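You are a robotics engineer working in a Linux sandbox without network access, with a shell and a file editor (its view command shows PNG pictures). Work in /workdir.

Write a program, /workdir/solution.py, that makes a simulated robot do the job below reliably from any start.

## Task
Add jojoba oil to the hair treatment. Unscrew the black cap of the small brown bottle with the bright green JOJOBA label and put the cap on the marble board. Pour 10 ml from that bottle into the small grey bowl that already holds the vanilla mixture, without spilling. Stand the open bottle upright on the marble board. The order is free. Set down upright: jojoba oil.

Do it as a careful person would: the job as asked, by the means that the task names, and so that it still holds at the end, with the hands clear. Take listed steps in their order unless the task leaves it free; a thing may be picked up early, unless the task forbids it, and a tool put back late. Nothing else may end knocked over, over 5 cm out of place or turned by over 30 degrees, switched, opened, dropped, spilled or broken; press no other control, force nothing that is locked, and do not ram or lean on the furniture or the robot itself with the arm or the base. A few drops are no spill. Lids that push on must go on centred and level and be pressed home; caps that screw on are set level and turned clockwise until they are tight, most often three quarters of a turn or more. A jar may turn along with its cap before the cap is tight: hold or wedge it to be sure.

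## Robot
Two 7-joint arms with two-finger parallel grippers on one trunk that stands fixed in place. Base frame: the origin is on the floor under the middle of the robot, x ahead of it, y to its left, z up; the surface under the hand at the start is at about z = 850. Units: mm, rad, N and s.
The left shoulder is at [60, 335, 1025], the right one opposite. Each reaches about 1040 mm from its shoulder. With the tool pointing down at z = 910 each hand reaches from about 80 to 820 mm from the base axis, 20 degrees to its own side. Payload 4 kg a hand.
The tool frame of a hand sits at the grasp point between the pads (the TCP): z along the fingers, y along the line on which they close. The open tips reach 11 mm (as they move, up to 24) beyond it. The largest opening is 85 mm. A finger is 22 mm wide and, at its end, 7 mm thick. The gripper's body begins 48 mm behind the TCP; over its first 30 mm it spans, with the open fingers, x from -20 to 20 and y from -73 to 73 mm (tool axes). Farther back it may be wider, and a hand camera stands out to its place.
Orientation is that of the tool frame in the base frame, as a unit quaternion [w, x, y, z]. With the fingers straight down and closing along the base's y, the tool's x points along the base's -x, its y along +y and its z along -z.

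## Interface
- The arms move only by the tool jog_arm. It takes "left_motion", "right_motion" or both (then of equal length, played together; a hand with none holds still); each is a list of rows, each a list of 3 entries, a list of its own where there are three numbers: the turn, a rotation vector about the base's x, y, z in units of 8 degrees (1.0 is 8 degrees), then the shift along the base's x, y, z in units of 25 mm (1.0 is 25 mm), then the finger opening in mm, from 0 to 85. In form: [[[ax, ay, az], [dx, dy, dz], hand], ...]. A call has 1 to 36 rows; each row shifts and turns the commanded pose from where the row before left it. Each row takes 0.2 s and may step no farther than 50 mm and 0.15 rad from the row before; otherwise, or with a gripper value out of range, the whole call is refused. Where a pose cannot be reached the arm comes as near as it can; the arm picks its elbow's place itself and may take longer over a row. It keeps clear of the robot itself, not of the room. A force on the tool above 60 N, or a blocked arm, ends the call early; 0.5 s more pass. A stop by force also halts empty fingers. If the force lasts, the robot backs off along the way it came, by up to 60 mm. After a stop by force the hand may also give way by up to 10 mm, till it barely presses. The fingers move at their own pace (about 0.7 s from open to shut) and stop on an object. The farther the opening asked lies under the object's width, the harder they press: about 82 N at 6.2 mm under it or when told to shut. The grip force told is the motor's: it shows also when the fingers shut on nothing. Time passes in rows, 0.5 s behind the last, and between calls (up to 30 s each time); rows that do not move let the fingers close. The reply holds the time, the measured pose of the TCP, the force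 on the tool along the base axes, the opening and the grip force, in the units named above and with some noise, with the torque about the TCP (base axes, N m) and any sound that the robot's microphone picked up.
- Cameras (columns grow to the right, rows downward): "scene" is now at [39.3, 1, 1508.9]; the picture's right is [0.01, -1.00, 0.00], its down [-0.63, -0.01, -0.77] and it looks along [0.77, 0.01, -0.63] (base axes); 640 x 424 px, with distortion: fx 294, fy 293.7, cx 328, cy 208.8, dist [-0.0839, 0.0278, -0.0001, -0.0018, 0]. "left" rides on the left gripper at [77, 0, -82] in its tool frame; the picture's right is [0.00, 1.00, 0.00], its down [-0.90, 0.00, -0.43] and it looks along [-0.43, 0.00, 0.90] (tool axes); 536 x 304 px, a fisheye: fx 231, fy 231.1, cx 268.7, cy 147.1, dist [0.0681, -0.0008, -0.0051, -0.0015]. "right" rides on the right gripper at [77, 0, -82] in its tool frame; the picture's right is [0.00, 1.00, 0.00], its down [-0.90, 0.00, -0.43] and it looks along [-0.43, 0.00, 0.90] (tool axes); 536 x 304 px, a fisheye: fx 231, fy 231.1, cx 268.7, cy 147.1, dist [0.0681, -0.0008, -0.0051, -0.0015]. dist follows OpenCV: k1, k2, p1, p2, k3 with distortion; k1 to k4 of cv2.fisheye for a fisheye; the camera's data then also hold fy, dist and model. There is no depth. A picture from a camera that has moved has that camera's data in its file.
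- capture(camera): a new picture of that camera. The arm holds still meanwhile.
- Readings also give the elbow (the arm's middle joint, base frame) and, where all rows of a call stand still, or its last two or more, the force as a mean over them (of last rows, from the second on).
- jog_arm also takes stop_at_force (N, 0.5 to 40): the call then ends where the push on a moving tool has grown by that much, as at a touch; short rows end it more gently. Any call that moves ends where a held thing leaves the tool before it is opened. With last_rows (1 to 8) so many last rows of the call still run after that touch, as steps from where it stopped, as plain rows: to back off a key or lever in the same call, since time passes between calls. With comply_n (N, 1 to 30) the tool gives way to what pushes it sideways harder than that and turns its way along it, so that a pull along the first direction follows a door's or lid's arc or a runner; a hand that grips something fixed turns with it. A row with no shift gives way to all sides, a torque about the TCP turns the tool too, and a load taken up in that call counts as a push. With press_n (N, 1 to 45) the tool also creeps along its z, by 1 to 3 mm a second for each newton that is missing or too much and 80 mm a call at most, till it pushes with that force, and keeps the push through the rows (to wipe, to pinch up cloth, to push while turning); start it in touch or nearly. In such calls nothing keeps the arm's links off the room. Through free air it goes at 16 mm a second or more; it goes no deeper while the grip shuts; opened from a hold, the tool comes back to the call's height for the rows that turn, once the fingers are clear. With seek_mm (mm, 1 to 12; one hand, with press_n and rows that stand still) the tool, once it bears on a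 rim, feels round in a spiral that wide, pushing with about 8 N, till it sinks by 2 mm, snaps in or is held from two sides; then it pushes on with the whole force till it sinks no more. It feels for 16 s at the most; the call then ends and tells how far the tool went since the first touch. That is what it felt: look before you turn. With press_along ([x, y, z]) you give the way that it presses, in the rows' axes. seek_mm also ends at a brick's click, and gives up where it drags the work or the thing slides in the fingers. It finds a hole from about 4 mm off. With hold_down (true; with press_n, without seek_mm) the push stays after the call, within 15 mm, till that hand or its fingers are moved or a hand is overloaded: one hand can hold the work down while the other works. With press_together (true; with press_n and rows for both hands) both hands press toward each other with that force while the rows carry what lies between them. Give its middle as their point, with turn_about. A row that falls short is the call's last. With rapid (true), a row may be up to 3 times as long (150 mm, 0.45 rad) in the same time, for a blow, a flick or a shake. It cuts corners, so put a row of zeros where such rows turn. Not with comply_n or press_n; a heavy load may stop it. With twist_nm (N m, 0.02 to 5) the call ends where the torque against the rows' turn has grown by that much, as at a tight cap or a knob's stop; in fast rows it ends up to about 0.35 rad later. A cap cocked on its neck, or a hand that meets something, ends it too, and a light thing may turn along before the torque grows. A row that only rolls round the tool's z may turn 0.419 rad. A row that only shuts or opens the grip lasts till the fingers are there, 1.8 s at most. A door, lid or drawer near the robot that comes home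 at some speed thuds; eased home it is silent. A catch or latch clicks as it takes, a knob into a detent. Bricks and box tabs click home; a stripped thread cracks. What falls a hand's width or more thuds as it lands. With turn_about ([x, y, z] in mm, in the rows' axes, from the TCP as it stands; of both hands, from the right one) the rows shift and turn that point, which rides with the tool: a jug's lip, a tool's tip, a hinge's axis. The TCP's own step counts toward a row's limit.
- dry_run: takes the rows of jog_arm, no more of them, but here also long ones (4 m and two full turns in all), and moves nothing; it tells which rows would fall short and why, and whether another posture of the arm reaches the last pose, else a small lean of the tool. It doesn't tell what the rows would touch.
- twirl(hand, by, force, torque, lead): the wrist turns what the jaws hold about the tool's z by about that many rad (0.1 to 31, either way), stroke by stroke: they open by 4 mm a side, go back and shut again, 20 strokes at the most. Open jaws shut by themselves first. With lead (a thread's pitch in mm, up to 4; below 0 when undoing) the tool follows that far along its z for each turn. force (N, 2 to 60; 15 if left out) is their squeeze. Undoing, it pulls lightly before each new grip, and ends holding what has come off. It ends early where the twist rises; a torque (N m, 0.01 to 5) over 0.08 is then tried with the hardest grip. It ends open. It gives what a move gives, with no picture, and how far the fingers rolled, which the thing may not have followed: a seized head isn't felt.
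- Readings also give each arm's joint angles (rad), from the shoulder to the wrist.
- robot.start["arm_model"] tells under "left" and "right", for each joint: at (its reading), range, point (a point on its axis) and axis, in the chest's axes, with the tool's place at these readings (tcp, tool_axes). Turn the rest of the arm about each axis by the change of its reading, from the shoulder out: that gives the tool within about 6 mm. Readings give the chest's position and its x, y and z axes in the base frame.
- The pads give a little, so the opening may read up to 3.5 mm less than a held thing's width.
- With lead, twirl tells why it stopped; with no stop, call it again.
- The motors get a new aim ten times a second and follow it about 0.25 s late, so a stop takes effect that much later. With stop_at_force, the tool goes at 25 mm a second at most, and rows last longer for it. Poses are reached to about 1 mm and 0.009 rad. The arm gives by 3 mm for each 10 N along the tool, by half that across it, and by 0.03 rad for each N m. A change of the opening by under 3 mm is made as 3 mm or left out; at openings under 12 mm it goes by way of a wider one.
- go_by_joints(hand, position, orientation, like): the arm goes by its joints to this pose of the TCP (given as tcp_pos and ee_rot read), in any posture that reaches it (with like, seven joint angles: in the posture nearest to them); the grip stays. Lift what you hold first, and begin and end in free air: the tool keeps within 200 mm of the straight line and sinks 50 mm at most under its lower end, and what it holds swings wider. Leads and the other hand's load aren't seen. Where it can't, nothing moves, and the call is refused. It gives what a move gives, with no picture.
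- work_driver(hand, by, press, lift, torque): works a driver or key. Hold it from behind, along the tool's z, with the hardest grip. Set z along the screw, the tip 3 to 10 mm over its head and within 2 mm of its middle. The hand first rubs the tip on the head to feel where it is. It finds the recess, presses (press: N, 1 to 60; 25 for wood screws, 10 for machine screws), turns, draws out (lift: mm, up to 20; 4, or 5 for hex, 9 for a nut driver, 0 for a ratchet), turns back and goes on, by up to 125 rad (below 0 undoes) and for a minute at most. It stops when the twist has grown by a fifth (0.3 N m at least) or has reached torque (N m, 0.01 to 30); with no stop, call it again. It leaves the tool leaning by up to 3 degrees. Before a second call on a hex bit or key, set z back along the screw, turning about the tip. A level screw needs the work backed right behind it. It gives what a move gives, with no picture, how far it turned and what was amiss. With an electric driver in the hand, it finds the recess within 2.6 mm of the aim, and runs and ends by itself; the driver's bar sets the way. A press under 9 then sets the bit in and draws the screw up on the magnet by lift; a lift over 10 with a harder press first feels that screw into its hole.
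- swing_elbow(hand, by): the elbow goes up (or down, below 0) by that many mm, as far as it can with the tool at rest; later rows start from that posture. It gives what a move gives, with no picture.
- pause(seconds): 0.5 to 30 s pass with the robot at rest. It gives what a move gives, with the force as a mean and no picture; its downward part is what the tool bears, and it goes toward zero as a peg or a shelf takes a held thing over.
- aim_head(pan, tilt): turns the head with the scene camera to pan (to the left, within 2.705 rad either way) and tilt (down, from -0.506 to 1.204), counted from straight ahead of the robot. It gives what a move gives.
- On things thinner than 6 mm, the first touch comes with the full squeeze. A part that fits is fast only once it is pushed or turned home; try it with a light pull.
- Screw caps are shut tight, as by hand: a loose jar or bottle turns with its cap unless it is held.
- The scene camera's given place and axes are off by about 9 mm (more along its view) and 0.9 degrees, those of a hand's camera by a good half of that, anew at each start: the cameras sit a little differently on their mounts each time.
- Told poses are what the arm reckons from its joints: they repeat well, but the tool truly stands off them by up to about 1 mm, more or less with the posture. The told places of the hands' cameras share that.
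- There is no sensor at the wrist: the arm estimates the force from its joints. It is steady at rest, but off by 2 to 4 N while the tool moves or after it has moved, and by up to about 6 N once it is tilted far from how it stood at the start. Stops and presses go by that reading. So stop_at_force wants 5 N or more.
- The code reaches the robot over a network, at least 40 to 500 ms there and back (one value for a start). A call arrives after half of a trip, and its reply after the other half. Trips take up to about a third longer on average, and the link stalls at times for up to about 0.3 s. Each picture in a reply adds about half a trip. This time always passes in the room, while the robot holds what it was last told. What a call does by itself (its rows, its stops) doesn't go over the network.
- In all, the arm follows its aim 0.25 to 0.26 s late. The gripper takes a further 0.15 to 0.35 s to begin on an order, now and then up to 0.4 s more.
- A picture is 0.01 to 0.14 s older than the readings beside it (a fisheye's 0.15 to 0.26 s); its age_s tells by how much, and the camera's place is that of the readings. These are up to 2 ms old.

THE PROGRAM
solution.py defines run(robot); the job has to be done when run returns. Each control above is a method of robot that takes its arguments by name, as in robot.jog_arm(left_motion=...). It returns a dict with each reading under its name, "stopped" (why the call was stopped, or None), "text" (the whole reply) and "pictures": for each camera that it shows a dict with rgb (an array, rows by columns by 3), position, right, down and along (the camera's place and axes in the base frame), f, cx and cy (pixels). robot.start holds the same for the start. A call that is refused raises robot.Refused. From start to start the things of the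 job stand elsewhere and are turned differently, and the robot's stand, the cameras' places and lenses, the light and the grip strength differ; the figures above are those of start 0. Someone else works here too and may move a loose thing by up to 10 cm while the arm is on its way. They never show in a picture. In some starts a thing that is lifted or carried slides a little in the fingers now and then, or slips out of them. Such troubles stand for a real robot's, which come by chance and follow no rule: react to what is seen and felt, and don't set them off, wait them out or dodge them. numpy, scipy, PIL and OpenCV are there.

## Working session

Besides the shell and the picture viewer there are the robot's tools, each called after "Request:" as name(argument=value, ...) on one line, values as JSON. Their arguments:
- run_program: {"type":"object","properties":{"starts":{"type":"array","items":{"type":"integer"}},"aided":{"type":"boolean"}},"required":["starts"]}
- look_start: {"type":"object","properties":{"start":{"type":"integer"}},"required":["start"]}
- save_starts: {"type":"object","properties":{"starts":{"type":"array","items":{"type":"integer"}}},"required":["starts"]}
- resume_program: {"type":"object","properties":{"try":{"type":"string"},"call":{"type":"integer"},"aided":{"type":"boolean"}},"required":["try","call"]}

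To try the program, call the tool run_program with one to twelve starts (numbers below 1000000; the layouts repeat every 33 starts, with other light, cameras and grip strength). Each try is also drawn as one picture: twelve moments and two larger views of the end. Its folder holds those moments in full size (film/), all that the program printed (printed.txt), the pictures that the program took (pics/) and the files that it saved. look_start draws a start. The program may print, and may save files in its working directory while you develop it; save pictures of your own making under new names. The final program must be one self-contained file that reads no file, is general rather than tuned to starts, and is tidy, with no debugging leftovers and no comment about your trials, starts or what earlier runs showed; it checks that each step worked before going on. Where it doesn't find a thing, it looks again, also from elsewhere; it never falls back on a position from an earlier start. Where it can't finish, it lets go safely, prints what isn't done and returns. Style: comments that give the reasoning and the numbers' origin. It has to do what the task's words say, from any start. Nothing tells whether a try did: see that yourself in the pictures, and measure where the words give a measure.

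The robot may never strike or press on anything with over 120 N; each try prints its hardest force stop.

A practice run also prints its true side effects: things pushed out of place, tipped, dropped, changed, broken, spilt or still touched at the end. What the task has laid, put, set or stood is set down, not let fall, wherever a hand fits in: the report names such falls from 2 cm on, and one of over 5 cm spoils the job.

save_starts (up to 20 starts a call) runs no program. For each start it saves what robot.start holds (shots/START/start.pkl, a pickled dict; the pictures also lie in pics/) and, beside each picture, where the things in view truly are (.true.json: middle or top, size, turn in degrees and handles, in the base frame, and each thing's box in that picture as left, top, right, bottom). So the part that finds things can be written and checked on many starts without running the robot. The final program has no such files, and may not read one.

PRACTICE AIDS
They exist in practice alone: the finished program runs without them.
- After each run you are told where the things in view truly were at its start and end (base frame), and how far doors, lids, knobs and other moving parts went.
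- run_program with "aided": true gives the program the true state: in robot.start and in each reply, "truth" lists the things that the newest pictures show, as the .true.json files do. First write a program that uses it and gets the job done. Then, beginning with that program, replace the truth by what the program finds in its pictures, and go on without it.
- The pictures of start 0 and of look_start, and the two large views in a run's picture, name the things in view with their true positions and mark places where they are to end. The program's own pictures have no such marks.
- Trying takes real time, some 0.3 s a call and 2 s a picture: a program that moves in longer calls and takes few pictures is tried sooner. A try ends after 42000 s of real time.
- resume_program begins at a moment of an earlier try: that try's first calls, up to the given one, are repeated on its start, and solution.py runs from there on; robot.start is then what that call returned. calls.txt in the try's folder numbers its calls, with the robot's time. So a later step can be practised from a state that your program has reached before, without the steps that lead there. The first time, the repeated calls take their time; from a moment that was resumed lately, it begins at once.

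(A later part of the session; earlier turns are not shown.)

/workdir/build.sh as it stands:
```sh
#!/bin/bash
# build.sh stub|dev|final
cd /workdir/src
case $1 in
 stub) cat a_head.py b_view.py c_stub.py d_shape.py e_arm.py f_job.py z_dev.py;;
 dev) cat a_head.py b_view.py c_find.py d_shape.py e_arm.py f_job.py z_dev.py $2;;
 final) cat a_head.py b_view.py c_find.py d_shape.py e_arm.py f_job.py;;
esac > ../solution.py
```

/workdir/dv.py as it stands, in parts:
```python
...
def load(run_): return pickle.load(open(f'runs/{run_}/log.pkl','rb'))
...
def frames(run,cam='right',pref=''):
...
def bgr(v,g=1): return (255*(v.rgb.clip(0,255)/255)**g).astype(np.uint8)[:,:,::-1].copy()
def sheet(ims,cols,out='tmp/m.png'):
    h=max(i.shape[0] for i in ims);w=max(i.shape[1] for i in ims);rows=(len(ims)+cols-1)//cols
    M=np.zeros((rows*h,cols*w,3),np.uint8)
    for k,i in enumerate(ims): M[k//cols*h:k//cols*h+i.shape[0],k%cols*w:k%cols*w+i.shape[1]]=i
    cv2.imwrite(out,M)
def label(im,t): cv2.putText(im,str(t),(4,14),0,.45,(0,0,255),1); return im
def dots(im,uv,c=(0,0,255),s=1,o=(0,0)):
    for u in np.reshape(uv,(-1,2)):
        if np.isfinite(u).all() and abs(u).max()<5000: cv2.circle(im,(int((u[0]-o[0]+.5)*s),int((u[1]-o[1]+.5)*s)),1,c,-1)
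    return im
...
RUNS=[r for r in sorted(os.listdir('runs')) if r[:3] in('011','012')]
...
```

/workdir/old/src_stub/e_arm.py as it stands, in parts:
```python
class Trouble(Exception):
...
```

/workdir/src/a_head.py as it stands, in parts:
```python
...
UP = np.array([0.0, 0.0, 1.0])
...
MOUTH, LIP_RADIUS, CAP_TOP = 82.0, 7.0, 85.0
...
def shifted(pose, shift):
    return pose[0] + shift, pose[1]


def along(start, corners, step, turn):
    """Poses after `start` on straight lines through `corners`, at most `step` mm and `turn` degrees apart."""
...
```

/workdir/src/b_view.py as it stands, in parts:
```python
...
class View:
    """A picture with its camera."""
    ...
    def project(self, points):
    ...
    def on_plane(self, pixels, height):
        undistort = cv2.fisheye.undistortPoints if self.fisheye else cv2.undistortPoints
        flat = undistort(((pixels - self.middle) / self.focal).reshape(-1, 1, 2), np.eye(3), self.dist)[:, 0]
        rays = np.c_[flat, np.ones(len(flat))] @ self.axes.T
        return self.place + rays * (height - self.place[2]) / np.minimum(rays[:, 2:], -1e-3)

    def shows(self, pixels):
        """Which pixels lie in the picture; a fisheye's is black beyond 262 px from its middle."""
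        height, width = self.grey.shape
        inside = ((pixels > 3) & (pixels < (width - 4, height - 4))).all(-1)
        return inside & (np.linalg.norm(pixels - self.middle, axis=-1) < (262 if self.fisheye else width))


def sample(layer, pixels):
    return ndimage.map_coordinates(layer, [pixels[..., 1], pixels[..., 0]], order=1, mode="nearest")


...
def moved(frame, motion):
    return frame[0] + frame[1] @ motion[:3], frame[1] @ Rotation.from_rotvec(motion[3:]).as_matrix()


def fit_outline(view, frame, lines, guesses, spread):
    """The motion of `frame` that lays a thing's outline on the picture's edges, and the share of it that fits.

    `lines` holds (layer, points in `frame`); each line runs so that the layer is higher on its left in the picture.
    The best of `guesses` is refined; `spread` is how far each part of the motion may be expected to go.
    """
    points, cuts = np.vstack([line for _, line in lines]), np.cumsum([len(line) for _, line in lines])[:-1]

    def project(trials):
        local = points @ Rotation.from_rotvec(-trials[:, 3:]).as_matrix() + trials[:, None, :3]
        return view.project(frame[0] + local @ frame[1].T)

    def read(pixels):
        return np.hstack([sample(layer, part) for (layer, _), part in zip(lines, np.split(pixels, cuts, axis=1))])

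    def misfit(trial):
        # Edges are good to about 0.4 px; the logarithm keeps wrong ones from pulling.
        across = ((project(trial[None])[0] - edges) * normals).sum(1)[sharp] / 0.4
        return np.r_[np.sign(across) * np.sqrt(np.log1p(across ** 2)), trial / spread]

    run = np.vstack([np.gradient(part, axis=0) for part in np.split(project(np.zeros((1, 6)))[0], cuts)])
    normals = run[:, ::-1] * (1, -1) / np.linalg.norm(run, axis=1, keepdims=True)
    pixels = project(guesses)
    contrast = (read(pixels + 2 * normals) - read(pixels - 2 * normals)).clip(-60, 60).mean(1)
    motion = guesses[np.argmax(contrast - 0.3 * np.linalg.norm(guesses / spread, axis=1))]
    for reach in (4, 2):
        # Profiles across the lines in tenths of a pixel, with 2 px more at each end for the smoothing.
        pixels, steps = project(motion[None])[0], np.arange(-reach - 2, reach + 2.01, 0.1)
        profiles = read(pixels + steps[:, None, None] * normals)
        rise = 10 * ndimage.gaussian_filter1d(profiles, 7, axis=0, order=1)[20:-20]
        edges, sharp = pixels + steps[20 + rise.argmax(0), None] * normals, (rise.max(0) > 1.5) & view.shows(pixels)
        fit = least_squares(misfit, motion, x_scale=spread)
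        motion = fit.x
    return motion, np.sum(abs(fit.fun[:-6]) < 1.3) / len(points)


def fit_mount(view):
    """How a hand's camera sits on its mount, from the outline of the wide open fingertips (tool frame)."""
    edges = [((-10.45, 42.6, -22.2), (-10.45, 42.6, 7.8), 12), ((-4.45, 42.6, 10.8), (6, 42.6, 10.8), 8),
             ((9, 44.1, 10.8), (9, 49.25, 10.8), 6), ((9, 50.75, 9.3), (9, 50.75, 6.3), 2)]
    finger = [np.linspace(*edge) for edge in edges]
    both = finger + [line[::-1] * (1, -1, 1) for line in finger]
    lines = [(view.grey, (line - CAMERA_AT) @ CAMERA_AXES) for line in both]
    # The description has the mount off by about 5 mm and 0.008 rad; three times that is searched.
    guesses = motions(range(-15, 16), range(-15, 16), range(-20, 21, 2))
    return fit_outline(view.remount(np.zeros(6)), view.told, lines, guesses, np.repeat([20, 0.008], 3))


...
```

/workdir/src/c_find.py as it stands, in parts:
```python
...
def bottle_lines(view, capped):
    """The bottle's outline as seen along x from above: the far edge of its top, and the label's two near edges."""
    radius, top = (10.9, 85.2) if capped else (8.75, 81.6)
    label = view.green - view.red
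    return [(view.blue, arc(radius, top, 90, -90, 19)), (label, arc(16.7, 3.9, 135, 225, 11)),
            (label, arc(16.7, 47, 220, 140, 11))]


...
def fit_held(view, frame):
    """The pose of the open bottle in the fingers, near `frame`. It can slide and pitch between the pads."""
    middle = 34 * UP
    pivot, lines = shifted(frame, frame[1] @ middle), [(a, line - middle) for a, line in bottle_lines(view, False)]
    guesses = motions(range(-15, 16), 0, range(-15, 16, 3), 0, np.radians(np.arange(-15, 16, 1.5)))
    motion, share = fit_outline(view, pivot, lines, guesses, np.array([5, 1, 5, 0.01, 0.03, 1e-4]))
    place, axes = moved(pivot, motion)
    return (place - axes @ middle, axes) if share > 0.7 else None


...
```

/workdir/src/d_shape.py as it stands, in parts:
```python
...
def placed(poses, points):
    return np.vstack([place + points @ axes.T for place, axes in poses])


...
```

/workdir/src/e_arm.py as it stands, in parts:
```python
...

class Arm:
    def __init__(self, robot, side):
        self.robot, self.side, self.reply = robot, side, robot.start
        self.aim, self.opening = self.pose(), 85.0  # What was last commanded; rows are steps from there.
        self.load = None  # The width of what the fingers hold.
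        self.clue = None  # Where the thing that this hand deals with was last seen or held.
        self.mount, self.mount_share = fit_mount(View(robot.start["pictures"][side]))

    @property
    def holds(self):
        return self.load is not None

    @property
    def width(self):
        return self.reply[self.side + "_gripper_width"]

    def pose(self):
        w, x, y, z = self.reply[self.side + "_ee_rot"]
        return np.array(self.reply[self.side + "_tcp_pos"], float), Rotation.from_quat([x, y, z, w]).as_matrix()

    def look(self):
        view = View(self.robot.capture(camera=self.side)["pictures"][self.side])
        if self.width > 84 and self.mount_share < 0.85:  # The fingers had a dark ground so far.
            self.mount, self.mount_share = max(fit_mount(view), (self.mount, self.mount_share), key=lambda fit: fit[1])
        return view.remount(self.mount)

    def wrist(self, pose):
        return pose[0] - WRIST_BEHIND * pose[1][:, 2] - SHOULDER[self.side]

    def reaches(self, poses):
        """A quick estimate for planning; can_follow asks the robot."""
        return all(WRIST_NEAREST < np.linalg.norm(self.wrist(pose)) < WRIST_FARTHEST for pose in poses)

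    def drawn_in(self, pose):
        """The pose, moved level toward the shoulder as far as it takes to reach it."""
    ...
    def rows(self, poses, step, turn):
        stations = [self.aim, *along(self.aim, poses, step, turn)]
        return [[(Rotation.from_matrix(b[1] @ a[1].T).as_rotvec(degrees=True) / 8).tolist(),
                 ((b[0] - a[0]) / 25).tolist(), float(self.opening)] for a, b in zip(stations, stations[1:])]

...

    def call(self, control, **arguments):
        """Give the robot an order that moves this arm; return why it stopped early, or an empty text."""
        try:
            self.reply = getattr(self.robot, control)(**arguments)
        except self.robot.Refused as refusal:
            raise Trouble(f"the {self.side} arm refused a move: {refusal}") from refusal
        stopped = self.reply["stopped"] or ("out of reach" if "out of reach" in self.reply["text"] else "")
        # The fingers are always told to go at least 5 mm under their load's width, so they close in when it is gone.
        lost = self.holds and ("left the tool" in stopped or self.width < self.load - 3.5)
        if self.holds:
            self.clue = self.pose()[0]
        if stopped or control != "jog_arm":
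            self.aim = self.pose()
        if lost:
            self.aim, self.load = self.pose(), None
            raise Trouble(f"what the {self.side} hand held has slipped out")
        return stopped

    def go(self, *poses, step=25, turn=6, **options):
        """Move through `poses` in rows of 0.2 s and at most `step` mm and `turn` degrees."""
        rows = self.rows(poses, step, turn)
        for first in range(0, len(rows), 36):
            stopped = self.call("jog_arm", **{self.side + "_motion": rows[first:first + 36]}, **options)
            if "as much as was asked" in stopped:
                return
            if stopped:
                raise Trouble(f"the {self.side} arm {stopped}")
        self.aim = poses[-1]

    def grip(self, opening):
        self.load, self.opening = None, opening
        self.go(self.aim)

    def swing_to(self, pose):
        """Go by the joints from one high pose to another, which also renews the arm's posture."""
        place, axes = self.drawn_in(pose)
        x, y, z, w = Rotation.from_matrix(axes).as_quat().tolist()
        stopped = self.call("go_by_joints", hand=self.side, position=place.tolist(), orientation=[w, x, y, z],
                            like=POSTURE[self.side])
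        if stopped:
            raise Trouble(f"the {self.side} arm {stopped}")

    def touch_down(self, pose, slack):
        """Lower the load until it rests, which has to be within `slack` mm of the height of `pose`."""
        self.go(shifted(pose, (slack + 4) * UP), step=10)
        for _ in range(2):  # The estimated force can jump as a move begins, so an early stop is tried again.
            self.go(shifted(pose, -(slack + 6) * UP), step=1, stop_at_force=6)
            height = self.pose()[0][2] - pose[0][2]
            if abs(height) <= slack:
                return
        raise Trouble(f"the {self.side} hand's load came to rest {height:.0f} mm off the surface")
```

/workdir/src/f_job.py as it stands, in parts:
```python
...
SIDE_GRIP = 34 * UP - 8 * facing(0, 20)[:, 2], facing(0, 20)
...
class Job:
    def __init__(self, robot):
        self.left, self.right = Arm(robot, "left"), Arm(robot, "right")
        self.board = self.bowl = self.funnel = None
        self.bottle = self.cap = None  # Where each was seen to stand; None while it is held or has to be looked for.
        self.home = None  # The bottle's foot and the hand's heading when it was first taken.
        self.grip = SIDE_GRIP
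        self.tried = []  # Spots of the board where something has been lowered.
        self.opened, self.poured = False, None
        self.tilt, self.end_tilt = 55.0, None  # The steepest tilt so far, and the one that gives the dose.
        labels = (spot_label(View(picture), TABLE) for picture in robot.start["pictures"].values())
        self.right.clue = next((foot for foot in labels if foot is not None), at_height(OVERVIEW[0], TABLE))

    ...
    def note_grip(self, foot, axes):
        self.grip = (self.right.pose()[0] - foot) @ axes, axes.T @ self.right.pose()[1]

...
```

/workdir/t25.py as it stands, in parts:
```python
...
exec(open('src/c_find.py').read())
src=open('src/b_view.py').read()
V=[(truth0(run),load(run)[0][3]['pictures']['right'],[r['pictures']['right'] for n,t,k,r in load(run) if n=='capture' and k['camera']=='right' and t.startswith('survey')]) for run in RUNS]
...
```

View /workdir/runs/013_start33/film.png

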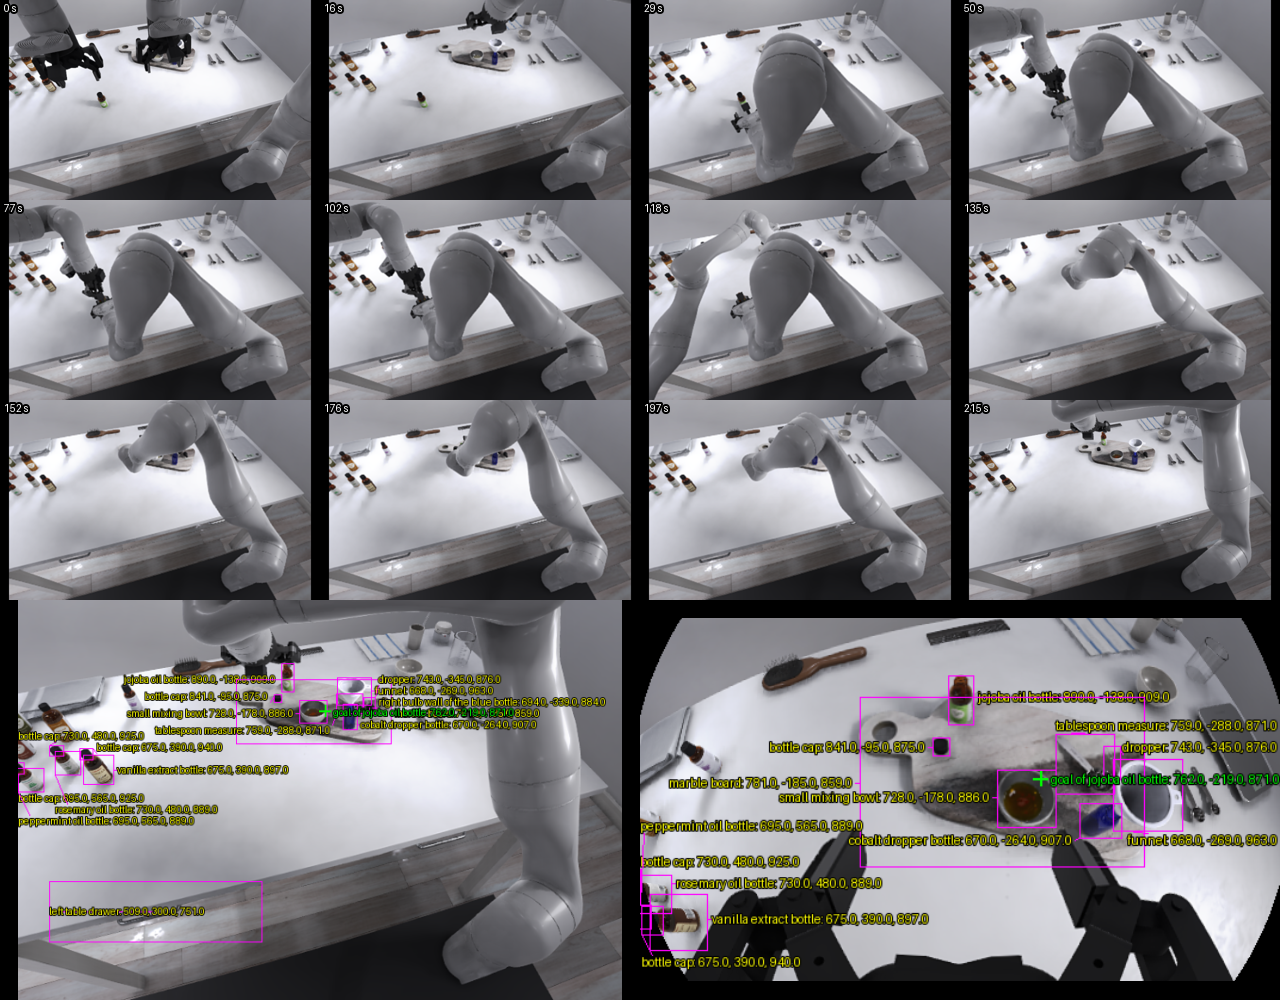

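```bash
cd /workdir; cat > notes.py <<'EOF'
import pickle,sys,numpy as np
from scipy.spatial.transform import Rotation
def fmt(x):
    if isinstance(x,np.ndarray) and x.shape==(3,3): return 'R'+str(Rotation.from_matrix(x).as_euler('ZYX',degrees=True).round(1).tolist())
    if isinstance(x,np.ndarray): return str(x.round(1).tolist())
    if isinstance(x,(tuple,list)): return '('+' '.join(map(fmt,x))+')'
    if isinstance(x,(float,np.floating)): return f'{x:.2f}'
    return str(x)
if __name__=='__main__':
    N=pickle.load(open(f'runs/{sys.argv[1]}/notes.pkl','rb')); skip=sys.argv[2].split(',') if len(sys.argv)>2 else ['fit_held','is_wet','choose']
    for n in N:
        if n[1] not in skip: print(n[0]-1,n[1],fmt(n[2:])[:220])
EOF
python notes.py 013_start33
```

```text
0 spot_label ([513.9, 131.0, 850.0])
3 find_board ((0.66 [775.0, -184.0, 868.0] 256.75))
5 find_board ((0.65 [775.0, -182.0, 868.0] 256.00))
5 find_bowl ((0.79 [727.0, -176.0, 903.0]))
5 find_funnel ((0.97 [673.0, -264.5, 999.0]))
7 spot_label ([488.9, 126.5, 868.0])
7 spot_label ([500.3, 129.8, 850.0])
7 fit_standing ([499.2, 129.2, 850.0])
11 spot_label ([490.2, 127.2, 868.0])
11 spot_label ([500.7, 130.4, 850.0])
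11 fit_standing ([500.4, 129.8, 850.0])
13 spot_label ([484.7, 125.4, 868.0])
13 spot_label ([500.9, 130.4, 850.0])
13 fit_standing ([499.1, 128.9, 850.0])
16 fit_standing ([500.8, 128.5, 850.0])
16 note_grip (([-7.9, 0.0, 37.3] R[0.6, -70.3, 179.6]))
42 find_bowl ((0.64 [728.5, -176.0, 903.0]))
42 find_funnel ((0.95 [670.0, -264.5, 999.0]))
42 find_cap ([842.5, -93.5, 868.0])
44 note_grip (([-13.0, -1.5, 38.2] R[1.4, -77.7, 178.7]))
48 note_grip (([-18.3, 0.2, 43.9] R[2.1, -83.4, 178.0]))
50 note_grip (([-7.7, 0.1, 36.5] R[1.3, -70.5, 178.8]))
50 find_bowl ((0.76 [727.0, -179.0, 903.0]))
50 find_funnel ((0.30 [673.0, -270.5, 999.0]))
50 find_funnel ((0.30 [674.5, -275.0, 999.0]))
70 measure_oil (0.60)
81 measure_oil (9.80)
94 spot_label ([888.3, -138.3, 868.0])
94 fit_standing ([887.0, -138.5, 868.0])
```

```bash
cd /workdir; cat > t38.py <<'EOF'
from dv import *
import sys
ims=[]
def held(v,grip): p,R=v.tool; return p-R@grip[1].T@grip[0],R@grip[1].T
for r in ['013_start33','013_start46']+RUNS[3:8]:
    F=[v for v in frames(r) if v.tag.startswith(('pour','put_bottle','unscrew')) and v.last['right_gripper_width']<40]
    out=[]
    for k,v in enumerate(F):
        fr=held(v,SIDE_GRIP); s=fit_held(v,fr)
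        if s is None: out.append('-'); continue
        e=np.outer((0,MOUTH),UP); d=(placed([s],e)-placed([fr],e))@fr[1]; out.append(f'{np.linalg.norm(d,axis=1).max():.1f}')
        if r[:3]=='013' and k<4:
            u=v.project(fr[0]+fr[1]@(45*UP)).astype(int); o=(u-(50,75)).clip(0)
            im=cv2.resize(bgr(v)[o[1]:o[1]+140,o[0]:o[0]+100],None,fx=3,fy=3,interpolation=cv2.INTER_CUBIC)
            for f,c in ((fr,(255,0,0)),(s,(0,0,255))): dots(im,v.project(placed([f],np.vstack([l for _,l in bottle_lines(v,False)]))),c,3,o)
            ims.append(label(im,f'{r[4:]} {v.i}'))
    print(r,' '.join(out))
sheet(ims,4)
EOF
python t38.py
```

```text
013_start33 0.9 1.0 0.6 0.5 0.7 0.7 0.8 1.3 1.0 0.9 1.0 1.1 1.1 1.0 1.2 1.2 0.9 0.7 0.9 0.9
013_start46 0.4 0.7 1.5 1.1 0.8 0.9 1.3 1.0 1.0 1.0 0.9 0.7 0.7 0.6 0.8 0.9 0.9 1.2 0.9 0.5
012_start0 1.1 0.7 4.8 5.1 5.6 5.2 4.9 5.2 5.5 5.5 5.4 5.4 5.2 4.9 5.2 5.4 5.5 5.8 5.3 5.2 5.4 7.7 9.1 8.9
012_start10 1.4 1.3 2.1 1.5 1.7 1.4 1.4 1.6 2.0 1.9 1.7 1.9 1.8 1.9 1.6 1.7 1.8 1.7 2.1 2.2 1.8 1.4 2.0
012_start12 0.8 0.9 0.6 0.8 0.9 0.9 0.5 1.0 0.7 1.1 0.9 0.7 0.8 0.7 0.8 1.2 0.8 1.0 0.8 0.7 0.5 2.5 2.4
012_start13 2.5
012_start2 1.5 1.8 1.6 1.6 1.4 1.4 1.5 1.3 1.5 1.7 1.6 1.5 1.5 1.5 1.6 1.8 1.8 1.8 2.0 1.9 1.6 1.4 1.9
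```

```bash
cd /workdir; python notes.py 013_start46 is_wet,choose,spot_label,find_board,find_bowl,find_funnel | grep -v fit_held; cat > t39.py <<'EOF'
from dv import *
from notes import fmt
def held(v,grip): p,R=v.tool; return p-R@grip[1].T@grip[0],R@grip[1].T
r='013_start33'; N=pickle.load(open(f'runs/{r}/notes.pkl','rb')); g=[n[2] for n in N if n[1]=='note_grip'][0]
print(fit_mount(View(load(r)[0][3]['pictures']['right'])))
for v in frames(r)[:4]: print(v.i,fmt(fit_mount(v)))
v=[v for v in frames(r) if v.i==44][0]
print(fmt([n[2] for n in N if n[1]=='fit_held'][0]))
print(fmt(held(v,g)),fmt(fit_held(v,held(v,g))))
rng=np.random.default_rng(0); e=np.outer((0,MOUTH),UP); fr=held(v,SIDE_GRIP)
for k in range(12):
    f=moved(fr,rng.normal(size=6)*[1,.3,1,.003,.01,.003]); s=fit_held(v,f); print(None if s is None else fmt((placed([s],e)-placed([fr],e))@fr[1]))
EOF
python t39.py
```

```text
7 fit_standing ([550.4, 130.7, 850.0])
11 fit_standing ([549.0, 130.1, 850.0])
13 fit_standing ([549.8, 130.9, 850.0])
16 fit_standing ([549.8, 130.3, 850.0])
16 note_grip (([-7.4, -0.4, 36.2] R[0.3, -70.2, 179.7]))
42 find_cap ([636.2, -143.9, 868.0])
44 note_grip (([-7.7, -1.4, 31.7] R[0.7, -70.3, 179.3]))
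48 note_grip (([-7.5, -0.5, 36.9] R[0.8, -70.3, 179.2]))
70 measure_oil (0.40)
81 measure_oil (11.00)
94 fit_standing ([718.3, -145.9, 868.0])
(array([ 0.21053427, -5.74283809,  1.6084643 ,  0.00716879, -0.00681328,
        0.00978964]), np.float64(0.9642857142857143))
3 ([-0.1, -5.8, 1.6, 0.0, -0.0, 0.0] 1.00)
5 ([-0.1, -5.9, 1.6, 0.0, -0.0, 0.0] 1.00)
7 ([-0.1, -5.7, 1.7, 0.0, -0.0, 0.0] 1.00)
11 ([0.1, -5.7, 1.6, 0.0, -0.0, 0.0] 1.00)
([500.5, 130.1, 847.7] R[16.6, 7.4, 0.1])
([500.5, 129.7, 853.3] R[16.6, 0.1, 0.0]) ([499.5, 129.9, 854.2] R[16.6, 0.1, 0.3])
[[-0.7, 0.5, 0.3], [-0.2, -0.1, 0.3]]
[[-0.7, 0.5, 0.3], [-0.3, -0.1, 0.3]]
[[-0.7, 0.5, 0.3], [-0.2, -0.1, 0.3]]
[[-0.8, 0.5, 0.3], [-0.2, -0.1, 0.3]]
[[-0.7, 0.5, 0.3], [-0.2, -0.1, 0.3]]
[[-0.7, 0.5, 0.3], [-0.2, -0.1, 0.3]]
[[-0.7, 0.5, 0.3], [-0.2, -0.1, 0.3]]
[[-0.7, 0.4, 0.3], [-0.2, -0.1, 0.2]]
[[-0.8, 0.4, 0.3], [-0.2, -0.1, 0.3]]
[[-0.7, 0.5, 0.3], [-0.2, -0.1, 0.3]]
[[-0.7, 0.5, 0.3], [-0.3, -0.1, 0.3]]
[[-0.8, 0.4, 0.3], [-0.2, -0.1, 0.3]]
```

```bash
cd /workdir; cat > t40.py <<'EOF'
from dv import *
import time
def held(v,grip): p,R=v.tool; return p-R@grip[1].T@grip[0],R@grip[1].T
rng=np.random.default_rng(0); e=np.outer((0,MOUTH),UP); res=[]; t=time.time()
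for r in ['013_start33','013_start46']+[x for x in RUNS if x not in('011_start12','012_start13','012_start9')]:
    F=[v for v in frames(r) if v.tag.startswith(('pour','put_bottle')) and v.last['right_gripper_width']<40]
    out=''
    for v in F[:3]+F[5::5]+F[-2:]:
        fr=held(v,SIDE_GRIP); ref=fit_held(v,fr)
        if ref is None: out+='?'; continue
        for k in range(3):
            m=rng.uniform(-1,1,6)*[7,.7,7,.005,.12,.003]; f=moved(shifted(ref,ref[1]@(34*UP)),m); f=shifted(f,-f[1]@(34*UP)); s=fit_held(v,f)
            d=None if s is None else np.linalg.norm(placed([s],e)-placed([ref],e),axis=1).max(); res.append(d)
            out+='-' if d is None else '.' if d<2.5 else 'X'
    print(r,out)
print(len(res),sum(d is None for d in res),sum(d is not None and d>2.5 for d in res),round((time.time()-t)/len(res)/1.33,2))
EOF
python t40.py | tail -1; python - <<'EOF'
import pickle
L=pickle.load(open('/workdir/runs/013_start33/log.pkl','rb'))
print([k for k in L[44][3].keys()])
for i in range(14,47): 
    if 'right_tcp_pos' in L[i][3]: print(i,L[i][0],L[i][1],L[i][3]['right_tcp_pos'],L[i][3]['right_wrist_force'],end=' | ')
EOF
```

```text
363 0 1 0.07
['stopped', 'text', 'taken', 'pictures']
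14 jog_arm take_bottle [493.3, 126.7, 886.8] [-1.1, 0.2, 2.2] | 15 jog_arm take_bottle [493.3, 126.3, 887.3] [-1.2, -0.2, 1.4] | 17 jog_arm unscrew [493.3, 126.2, 887.3] [-0.6, -0.2, 1.4] | 18 jog_arm unscrew [493.2, 126.3, 887.3] [-1.0, 0.1, 1.3] | 19 twirl unscrew [493.1, 126.4, 888.0] [-2.0, -0.6, 0.9] | 20 jog_arm unscrew [493.2, 126.4, 887.9] [-2.0, -0.6, 0.8] | 21 jog_arm unscrew [493.2, 126.4, 888.0] [-1.8, -0.4, 0.9] | 22 twirl unscrew [493.2, 126.9, 888.7] [-0.3, -0.2, 0.2] | 23 jog_arm unscrew [493.2, 126.8, 888.5] [-0.4, -0.4, 0.2] | 24 jog_arm unscrew [493.2, 127.0, 888.7] [-0.3, 0.3, 0.5] | 25 twirl unscrew [492.9, 126.8, 889.5] [-0.7, 0.1, -1.3] | 26 jog_arm unscrew [492.9, 126.8, 889.6] [-0.8, 0.2, -1.4] | 27 jog_arm unscrew [493.0, 126.8, 889.7] [-0.7, -0.2, -1.6] | 28 twirl unscrew [493.0, 127.5, 890.5] [-1.4, -0.7, -0.3] | 29 jog_arm unscrew [493.1, 127.5, 890.6] [-1.4, -0.6, -0.1] | 30 jog_arm unscrew [493.1, 127.5, 890.6] [-1.4, -0.6, -0.2] | 31 twirl unscrew [493.1, 127.5, 890.5] [-2.9, -0.4, -0.8] | 32 jog_arm unscrew [493.0, 127.5, 890.6] [-2.9, -0.3, -0.8] | 33 jog_arm unscrew [493.1, 127.5, 890.6] [-2.9, -0.3, -0.6] | 35 jog_arm put_cap [493.1, 127.4, 890.6] [-3.6, -1.4, 0.0] | 36 jog_arm put_cap>touch_down [493.0, 127.5, 890.6] [-3.4, -1.3, 0.0] | 37 jog_arm put_cap>touch_down [493.0, 127.5, 890.6] [-3.5, -1.3, 0.0] | 38 jog_arm put_cap [493.0, 127.5, 890.6] [-3.5, -1.3, 0.0] | 39 jog_arm put_cap>withdraw>rise [493.1, 127.5, 890.6] [-3.4, -1.2, 0.0] | 40 jog_arm put_cap>withdraw>rise [493.1, 127.5, 890.5] [-3.5, -0.6, -0.1] | 41 jog_arm put_cap>withdraw>rise [493.1, 127.5, 890.6] [-3.4, -0.7, -0.1] | 43 go_by_joints put_cap>withdraw [493.0, 127.5, 890.6] [-3.3, -0.8, 0.2] | 46 jog_arm pour [492.7, 127.1, 971.3] [-1.4, 0.3, 0.3] | 
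```

```bash
cd /workdir; cat > ed.py <<'EOF'
def sub(f,a,b,n=1):
    f='/workdir/src/'+f; s=open(f).read(); assert s.count(a)==n or (n==0 and s.count(a)),(f,a,s.count(a)); open(f,'w').write(s.replace(a,b))
def between(f,a,b,new):
    f='/workdir/src/'+f; s=open(f).read(); i=s.index(a); j=s.index(b,i) if b else len(s); open(f,'w').write(s[:i]+new+s[j:])
EOF
python - <<'EOF'
from ed import *
between('b_view.py','def fit_outline','def fit_mount','''def fit_outline(view, frame, lines, guesses, spread):
    """The motion of `frame` that lays a thing's outline on the picture's edges, and the share of it that fits.

    `lines` holds (layer, points in `frame`); each line runs so that the layer is higher on its left in the picture.
    `spread` is how far each part of the motion may be expected to go. Distance along the line of sight changes the
    outline little, so several of the best `guesses` are refined.
    """
    points, cuts = np.vstack([line for _, line in lines]), np.cumsum([len(line) for _, line in lines])[:-1]

    def project(trials):
        local = points @ Rotation.from_rotvec(-trials[:, 3:]).as_matrix() + trials[:, None, :3]
        return view.project(frame[0] + local @ frame[1].T)

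    def read(pixels):
        return np.hstack([sample(layer, part) for (layer, _), part in zip(lines, np.split(pixels, cuts, axis=1))])

    def misfit(trial, edges, sharp):
        # Edges are good to about 0.4 px; the logarithm keeps wrong ones from pulling.
        across = ((project(trial[None])[0] - edges) * normals).sum(1)[sharp] / 0.4
        return np.r_[np.sign(across) * np.sqrt(np.log1p(across ** 2)), trial / spread]

    def refine(motion):
        for reach in (4, 2):
            # Profiles across the lines in tenths of a pixel, with 2 px more at each end for the smoothing.
            pixels, steps = project(motion[None])[0], np.arange(-reach - 2, reach + 2.01, 0.1)
            rise = 10 * ndimage.gaussian_filter1d(read(pixels + steps[:, None, None] * normals), 7, 0, order=1)[20:-20]
            edges, sharp = pixels + steps[20 + rise.argmax(0), None] * normals, (rise.max(0) > 1.5) & view.shows(pixels)
            fit = least_squares(misfit, motion, x_scale=spread, args=(edges, sharp))
            motion = fit.x
        return motion, np.sum(abs(fit.fun[:-6]) < 1.3) / len(points)

    run = np.vstack([np.gradient(part, axis=0) for part in np.split(project(np.zeros((1, 6)))[0], cuts)])
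    normals, places = run[:, ::-1] * (1, -1) / np.linalg.norm(run, axis=1, keepdims=True), project(guesses)
    contrast = (read(places + 2 * normals) - read(places - 2 * normals)).clip(-60, 60).mean(1)
    best = guesses[np.argsort(0.3 * np.linalg.norm(guesses / spread, axis=1) - contrast)[[0, 1, 3, 7, 15, 31]]]
    return max(map(refine, best), key=lambda fit: fit[1] - 0.01 * np.linalg.norm(fit[0] / spread))


''')
between('e_arm.py','class Arm:','    def look(','''class Arm:
    def __init__(self, robot, side, readings):
        """`readings` is shared by both arms, since a move of one can shift the other a little."""
        self.robot, self.side, self.readings = robot, side, readings
        self.opening = 85.0  # As last commanded.
        self.load = None  # The width of what the fingers hold.
        self.clue = None  # Where the thing that this hand deals with was last seen or held.
        self.mount, self.mount_share = fit_mount(View(robot.start["pictures"][side]))

    @property
    def holds(self):
        return self.load is not None

    @property
    def width(self):
        return self.readings[self.side + "_gripper_width"]

    @property
    def place(self):
        return np.array(self.readings[self.side + "_tcp_pos"], float)

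    @property
    def pose(self):
        w, x, y, z = self.readings[self.side + "_ee_rot"]
        return self.place, Rotation.from_quat([x, y, z, w]).as_matrix()

''')
sub('e_arm.py','stations = [self.aim, *along(self.aim, poses, step, turn)]','stations = [self.pose, *along(self.pose, poses, step, turn)]')
between('e_arm.py','    def call(','    def swing_to','''    def call(self, control, **arguments):
        """Give the robot an order that moves this arm; return why it stopped early, or an empty text."""
        try:
            reply = getattr(self.robot, control)(**arguments)
        except self.robot.Refused as refusal:
            raise Trouble(f"the {self.side} arm refused a move: {refusal}") from refusal
        self.readings.update(reply)
        stopped = reply["stopped"] or ("out of reach" if "out of reach" in reply["text"] else "")
        if self.holds:
            self.clue = self.place
            # The fingers are told to go at least 5 mm under their load's width, so they close in when it is gone.
            if "left the tool" in stopped or self.width < self.load - 3.5:
                self.load = None
                raise Trouble(f"what the {self.side} hand held has slipped out")
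        return stopped

    def go(self, *poses, step=25, turn=6, **options):
        """Move through `poses` in rows of 0.2 s and at most `step` mm and `turn` degrees."""
        rows = self.rows(poses, step, turn)
        for first in range(0, len(rows), 36):
            stopped = self.call("jog_arm", **{self.side + "_motion": rows[first:first + 36]}, **options)
            if "as much as was asked" in stopped:
                return
            if stopped:
                raise Trouble(f"the {self.side} arm {stopped}")

    def grip(self, opening):
        self.load, self.opening = None, opening
        self.go(self.pose)

''')
sub('e_arm.py','self.pose()[0][2]','self.place[2]')
sub('f_job.py','''        self.left, self.right = Arm(robot, "left"), Arm(robot, "right")''','''        readings = dict(robot.start)
        self.left, self.right = Arm(robot, "left", readings), Arm(robot, "right", readings)''')
sub('f_job.py','.pose()[0]','.place',0); sub('f_job.py','.pose()','.pose',0); sub('f_job.py','.aim[0]','.place',0); sub('f_job.py','.aim','.pose',0)
EOF
grep -n "aim" src/*.py; cat > t41.py <<'EOF'
from dv import *
def held(v,grip): p,R=v.tool; return p-R@grip[1].T@grip[0],R@grip[1].T
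S=[]; _f=fit_outline
def spy(*a):
    r=_f(*a); S.append(r[1]); return r
import dv; dv.fit_outline=spy
e=np.outer((0,MOUTH),UP)
v=[v for v in frames('013_start33') if v.i==44][0]; fr=held(v,SIDE_GRIP)
for dz in np.arange(-8,8.1,1):
    s=fit_held(v,shifted(fr,dz*UP+[.5,0,0])); print(dz,round(S[-1],2),None if s is None else np.linalg.norm(placed([s],e)-placed([fr],e),axis=1).max().round(1),end=' | ')
print()
for r in ['013_start33','013_start46']+[x for x in RUNS if x not in('011_start12','012_start13','012_start9')]:
    F=[v for v in frames(r) if v.tag.startswith(('pour','put_bottle')) and v.last['right_gripper_width']<40]; S.clear()
    out=[fit_held(v,held(v,SIDE_GRIP)) for v in F]; s=out[-1]; fr=held(F[-1],SIDE_GRIP)
    print(r,np.percentile(S,[0,10,50]).round(2),s and ((placed([s],e)-placed([fr],e))@fr[1]).round(1).tolist())
EOF
python t41.py; python t40.py | tail -1
```

```text
-8.0 1.0 0.9 | -7.0 1.0 0.9 | -6.0 1.0 0.9 | -5.0 1.0 0.9 | -4.0 1.0 0.9 | -3.0 1.0 0.9 | -2.0 1.0 0.9 | -1.0 1.0 0.9 | 0.0 1.0 0.9 | 1.0 1.0 0.9 | 2.0 1.0 0.9 | 3.0 1.0 0.9 | 4.0 1.0 0.9 | 5.0 1.0 0.9 | 6.0 1.0 0.9 | 7.0 1.0 0.9 | 8.0 1.0 0.9 | 
013_start33 [0.9  0.93 0.98] [[-0.4, 0.3, 0.3], [-0.6, -0.4, 0.3]]
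013_start46 [0.93 0.93 0.98] [[0.0, 0.3, 0.2], [0.4, 0.1, 0.2]]
011_start1 [0.68 0.89 0.95] None
011_start14 [0.93 0.95 1.  ] [[-7.2, -0.5, 1.4], [-5.7, -1.0, 1.4]]
012_start0 [0.9  0.9  0.93] [[-8.9, 1.2, -0.2], [-7.0, 0.7, -0.2]]
012_start10 [0.93 0.95 0.98] [[1.5, 0.1, 1.0], [1.7, 0.2, 1.0]]
012_start12 [0.93 0.95 0.98] [[-2.3, -0.5, -0.6], [-2.1, -0.8, -0.6]]
012_start2 [0.88 0.93 0.98] [[1.9, 0.0, 0.6], [1.3, -0.3, 0.6]]
012_start3 [0.9  0.93 0.98] [[0.8, -0.0, 0.2], [1.0, 0.0, 0.2]]
012_start4 [0.56 0.9  0.98] [[1.6, 0.0, 0.4], [1.8, -0.3, 0.4]]
012_start5 [0.9  0.95 0.98] [[1.4, -0.2, -0.5], [1.6, -0.4, -0.5]]
012_start6 [0.9  0.93 0.95] [[0.3, 0.6, 1.0], [0.1, 0.1, 1.0]]
012_start7 [0.88 0.93 0.98] [[0.3, -0.6, 0.4], [0.4, -0.6, 0.4]]
012_start8 [0.9  0.93 0.98] [[-0.7, 0.9, -0.3], [-0.8, 0.6, -0.3]]
363 0 0 0.14
```

```bash
cd /workdir; python - <<'EOF'
from ed import *
sub('c_find.py','if share > 0.7 else None','if share > 0.8 else None')
EOF
./build.sh dev; python -c "exec(open('solution.py').read())"; python -m pyflakes solution.py; echo ok
```

```text
ok
python3.13: No module named pyflakes
```

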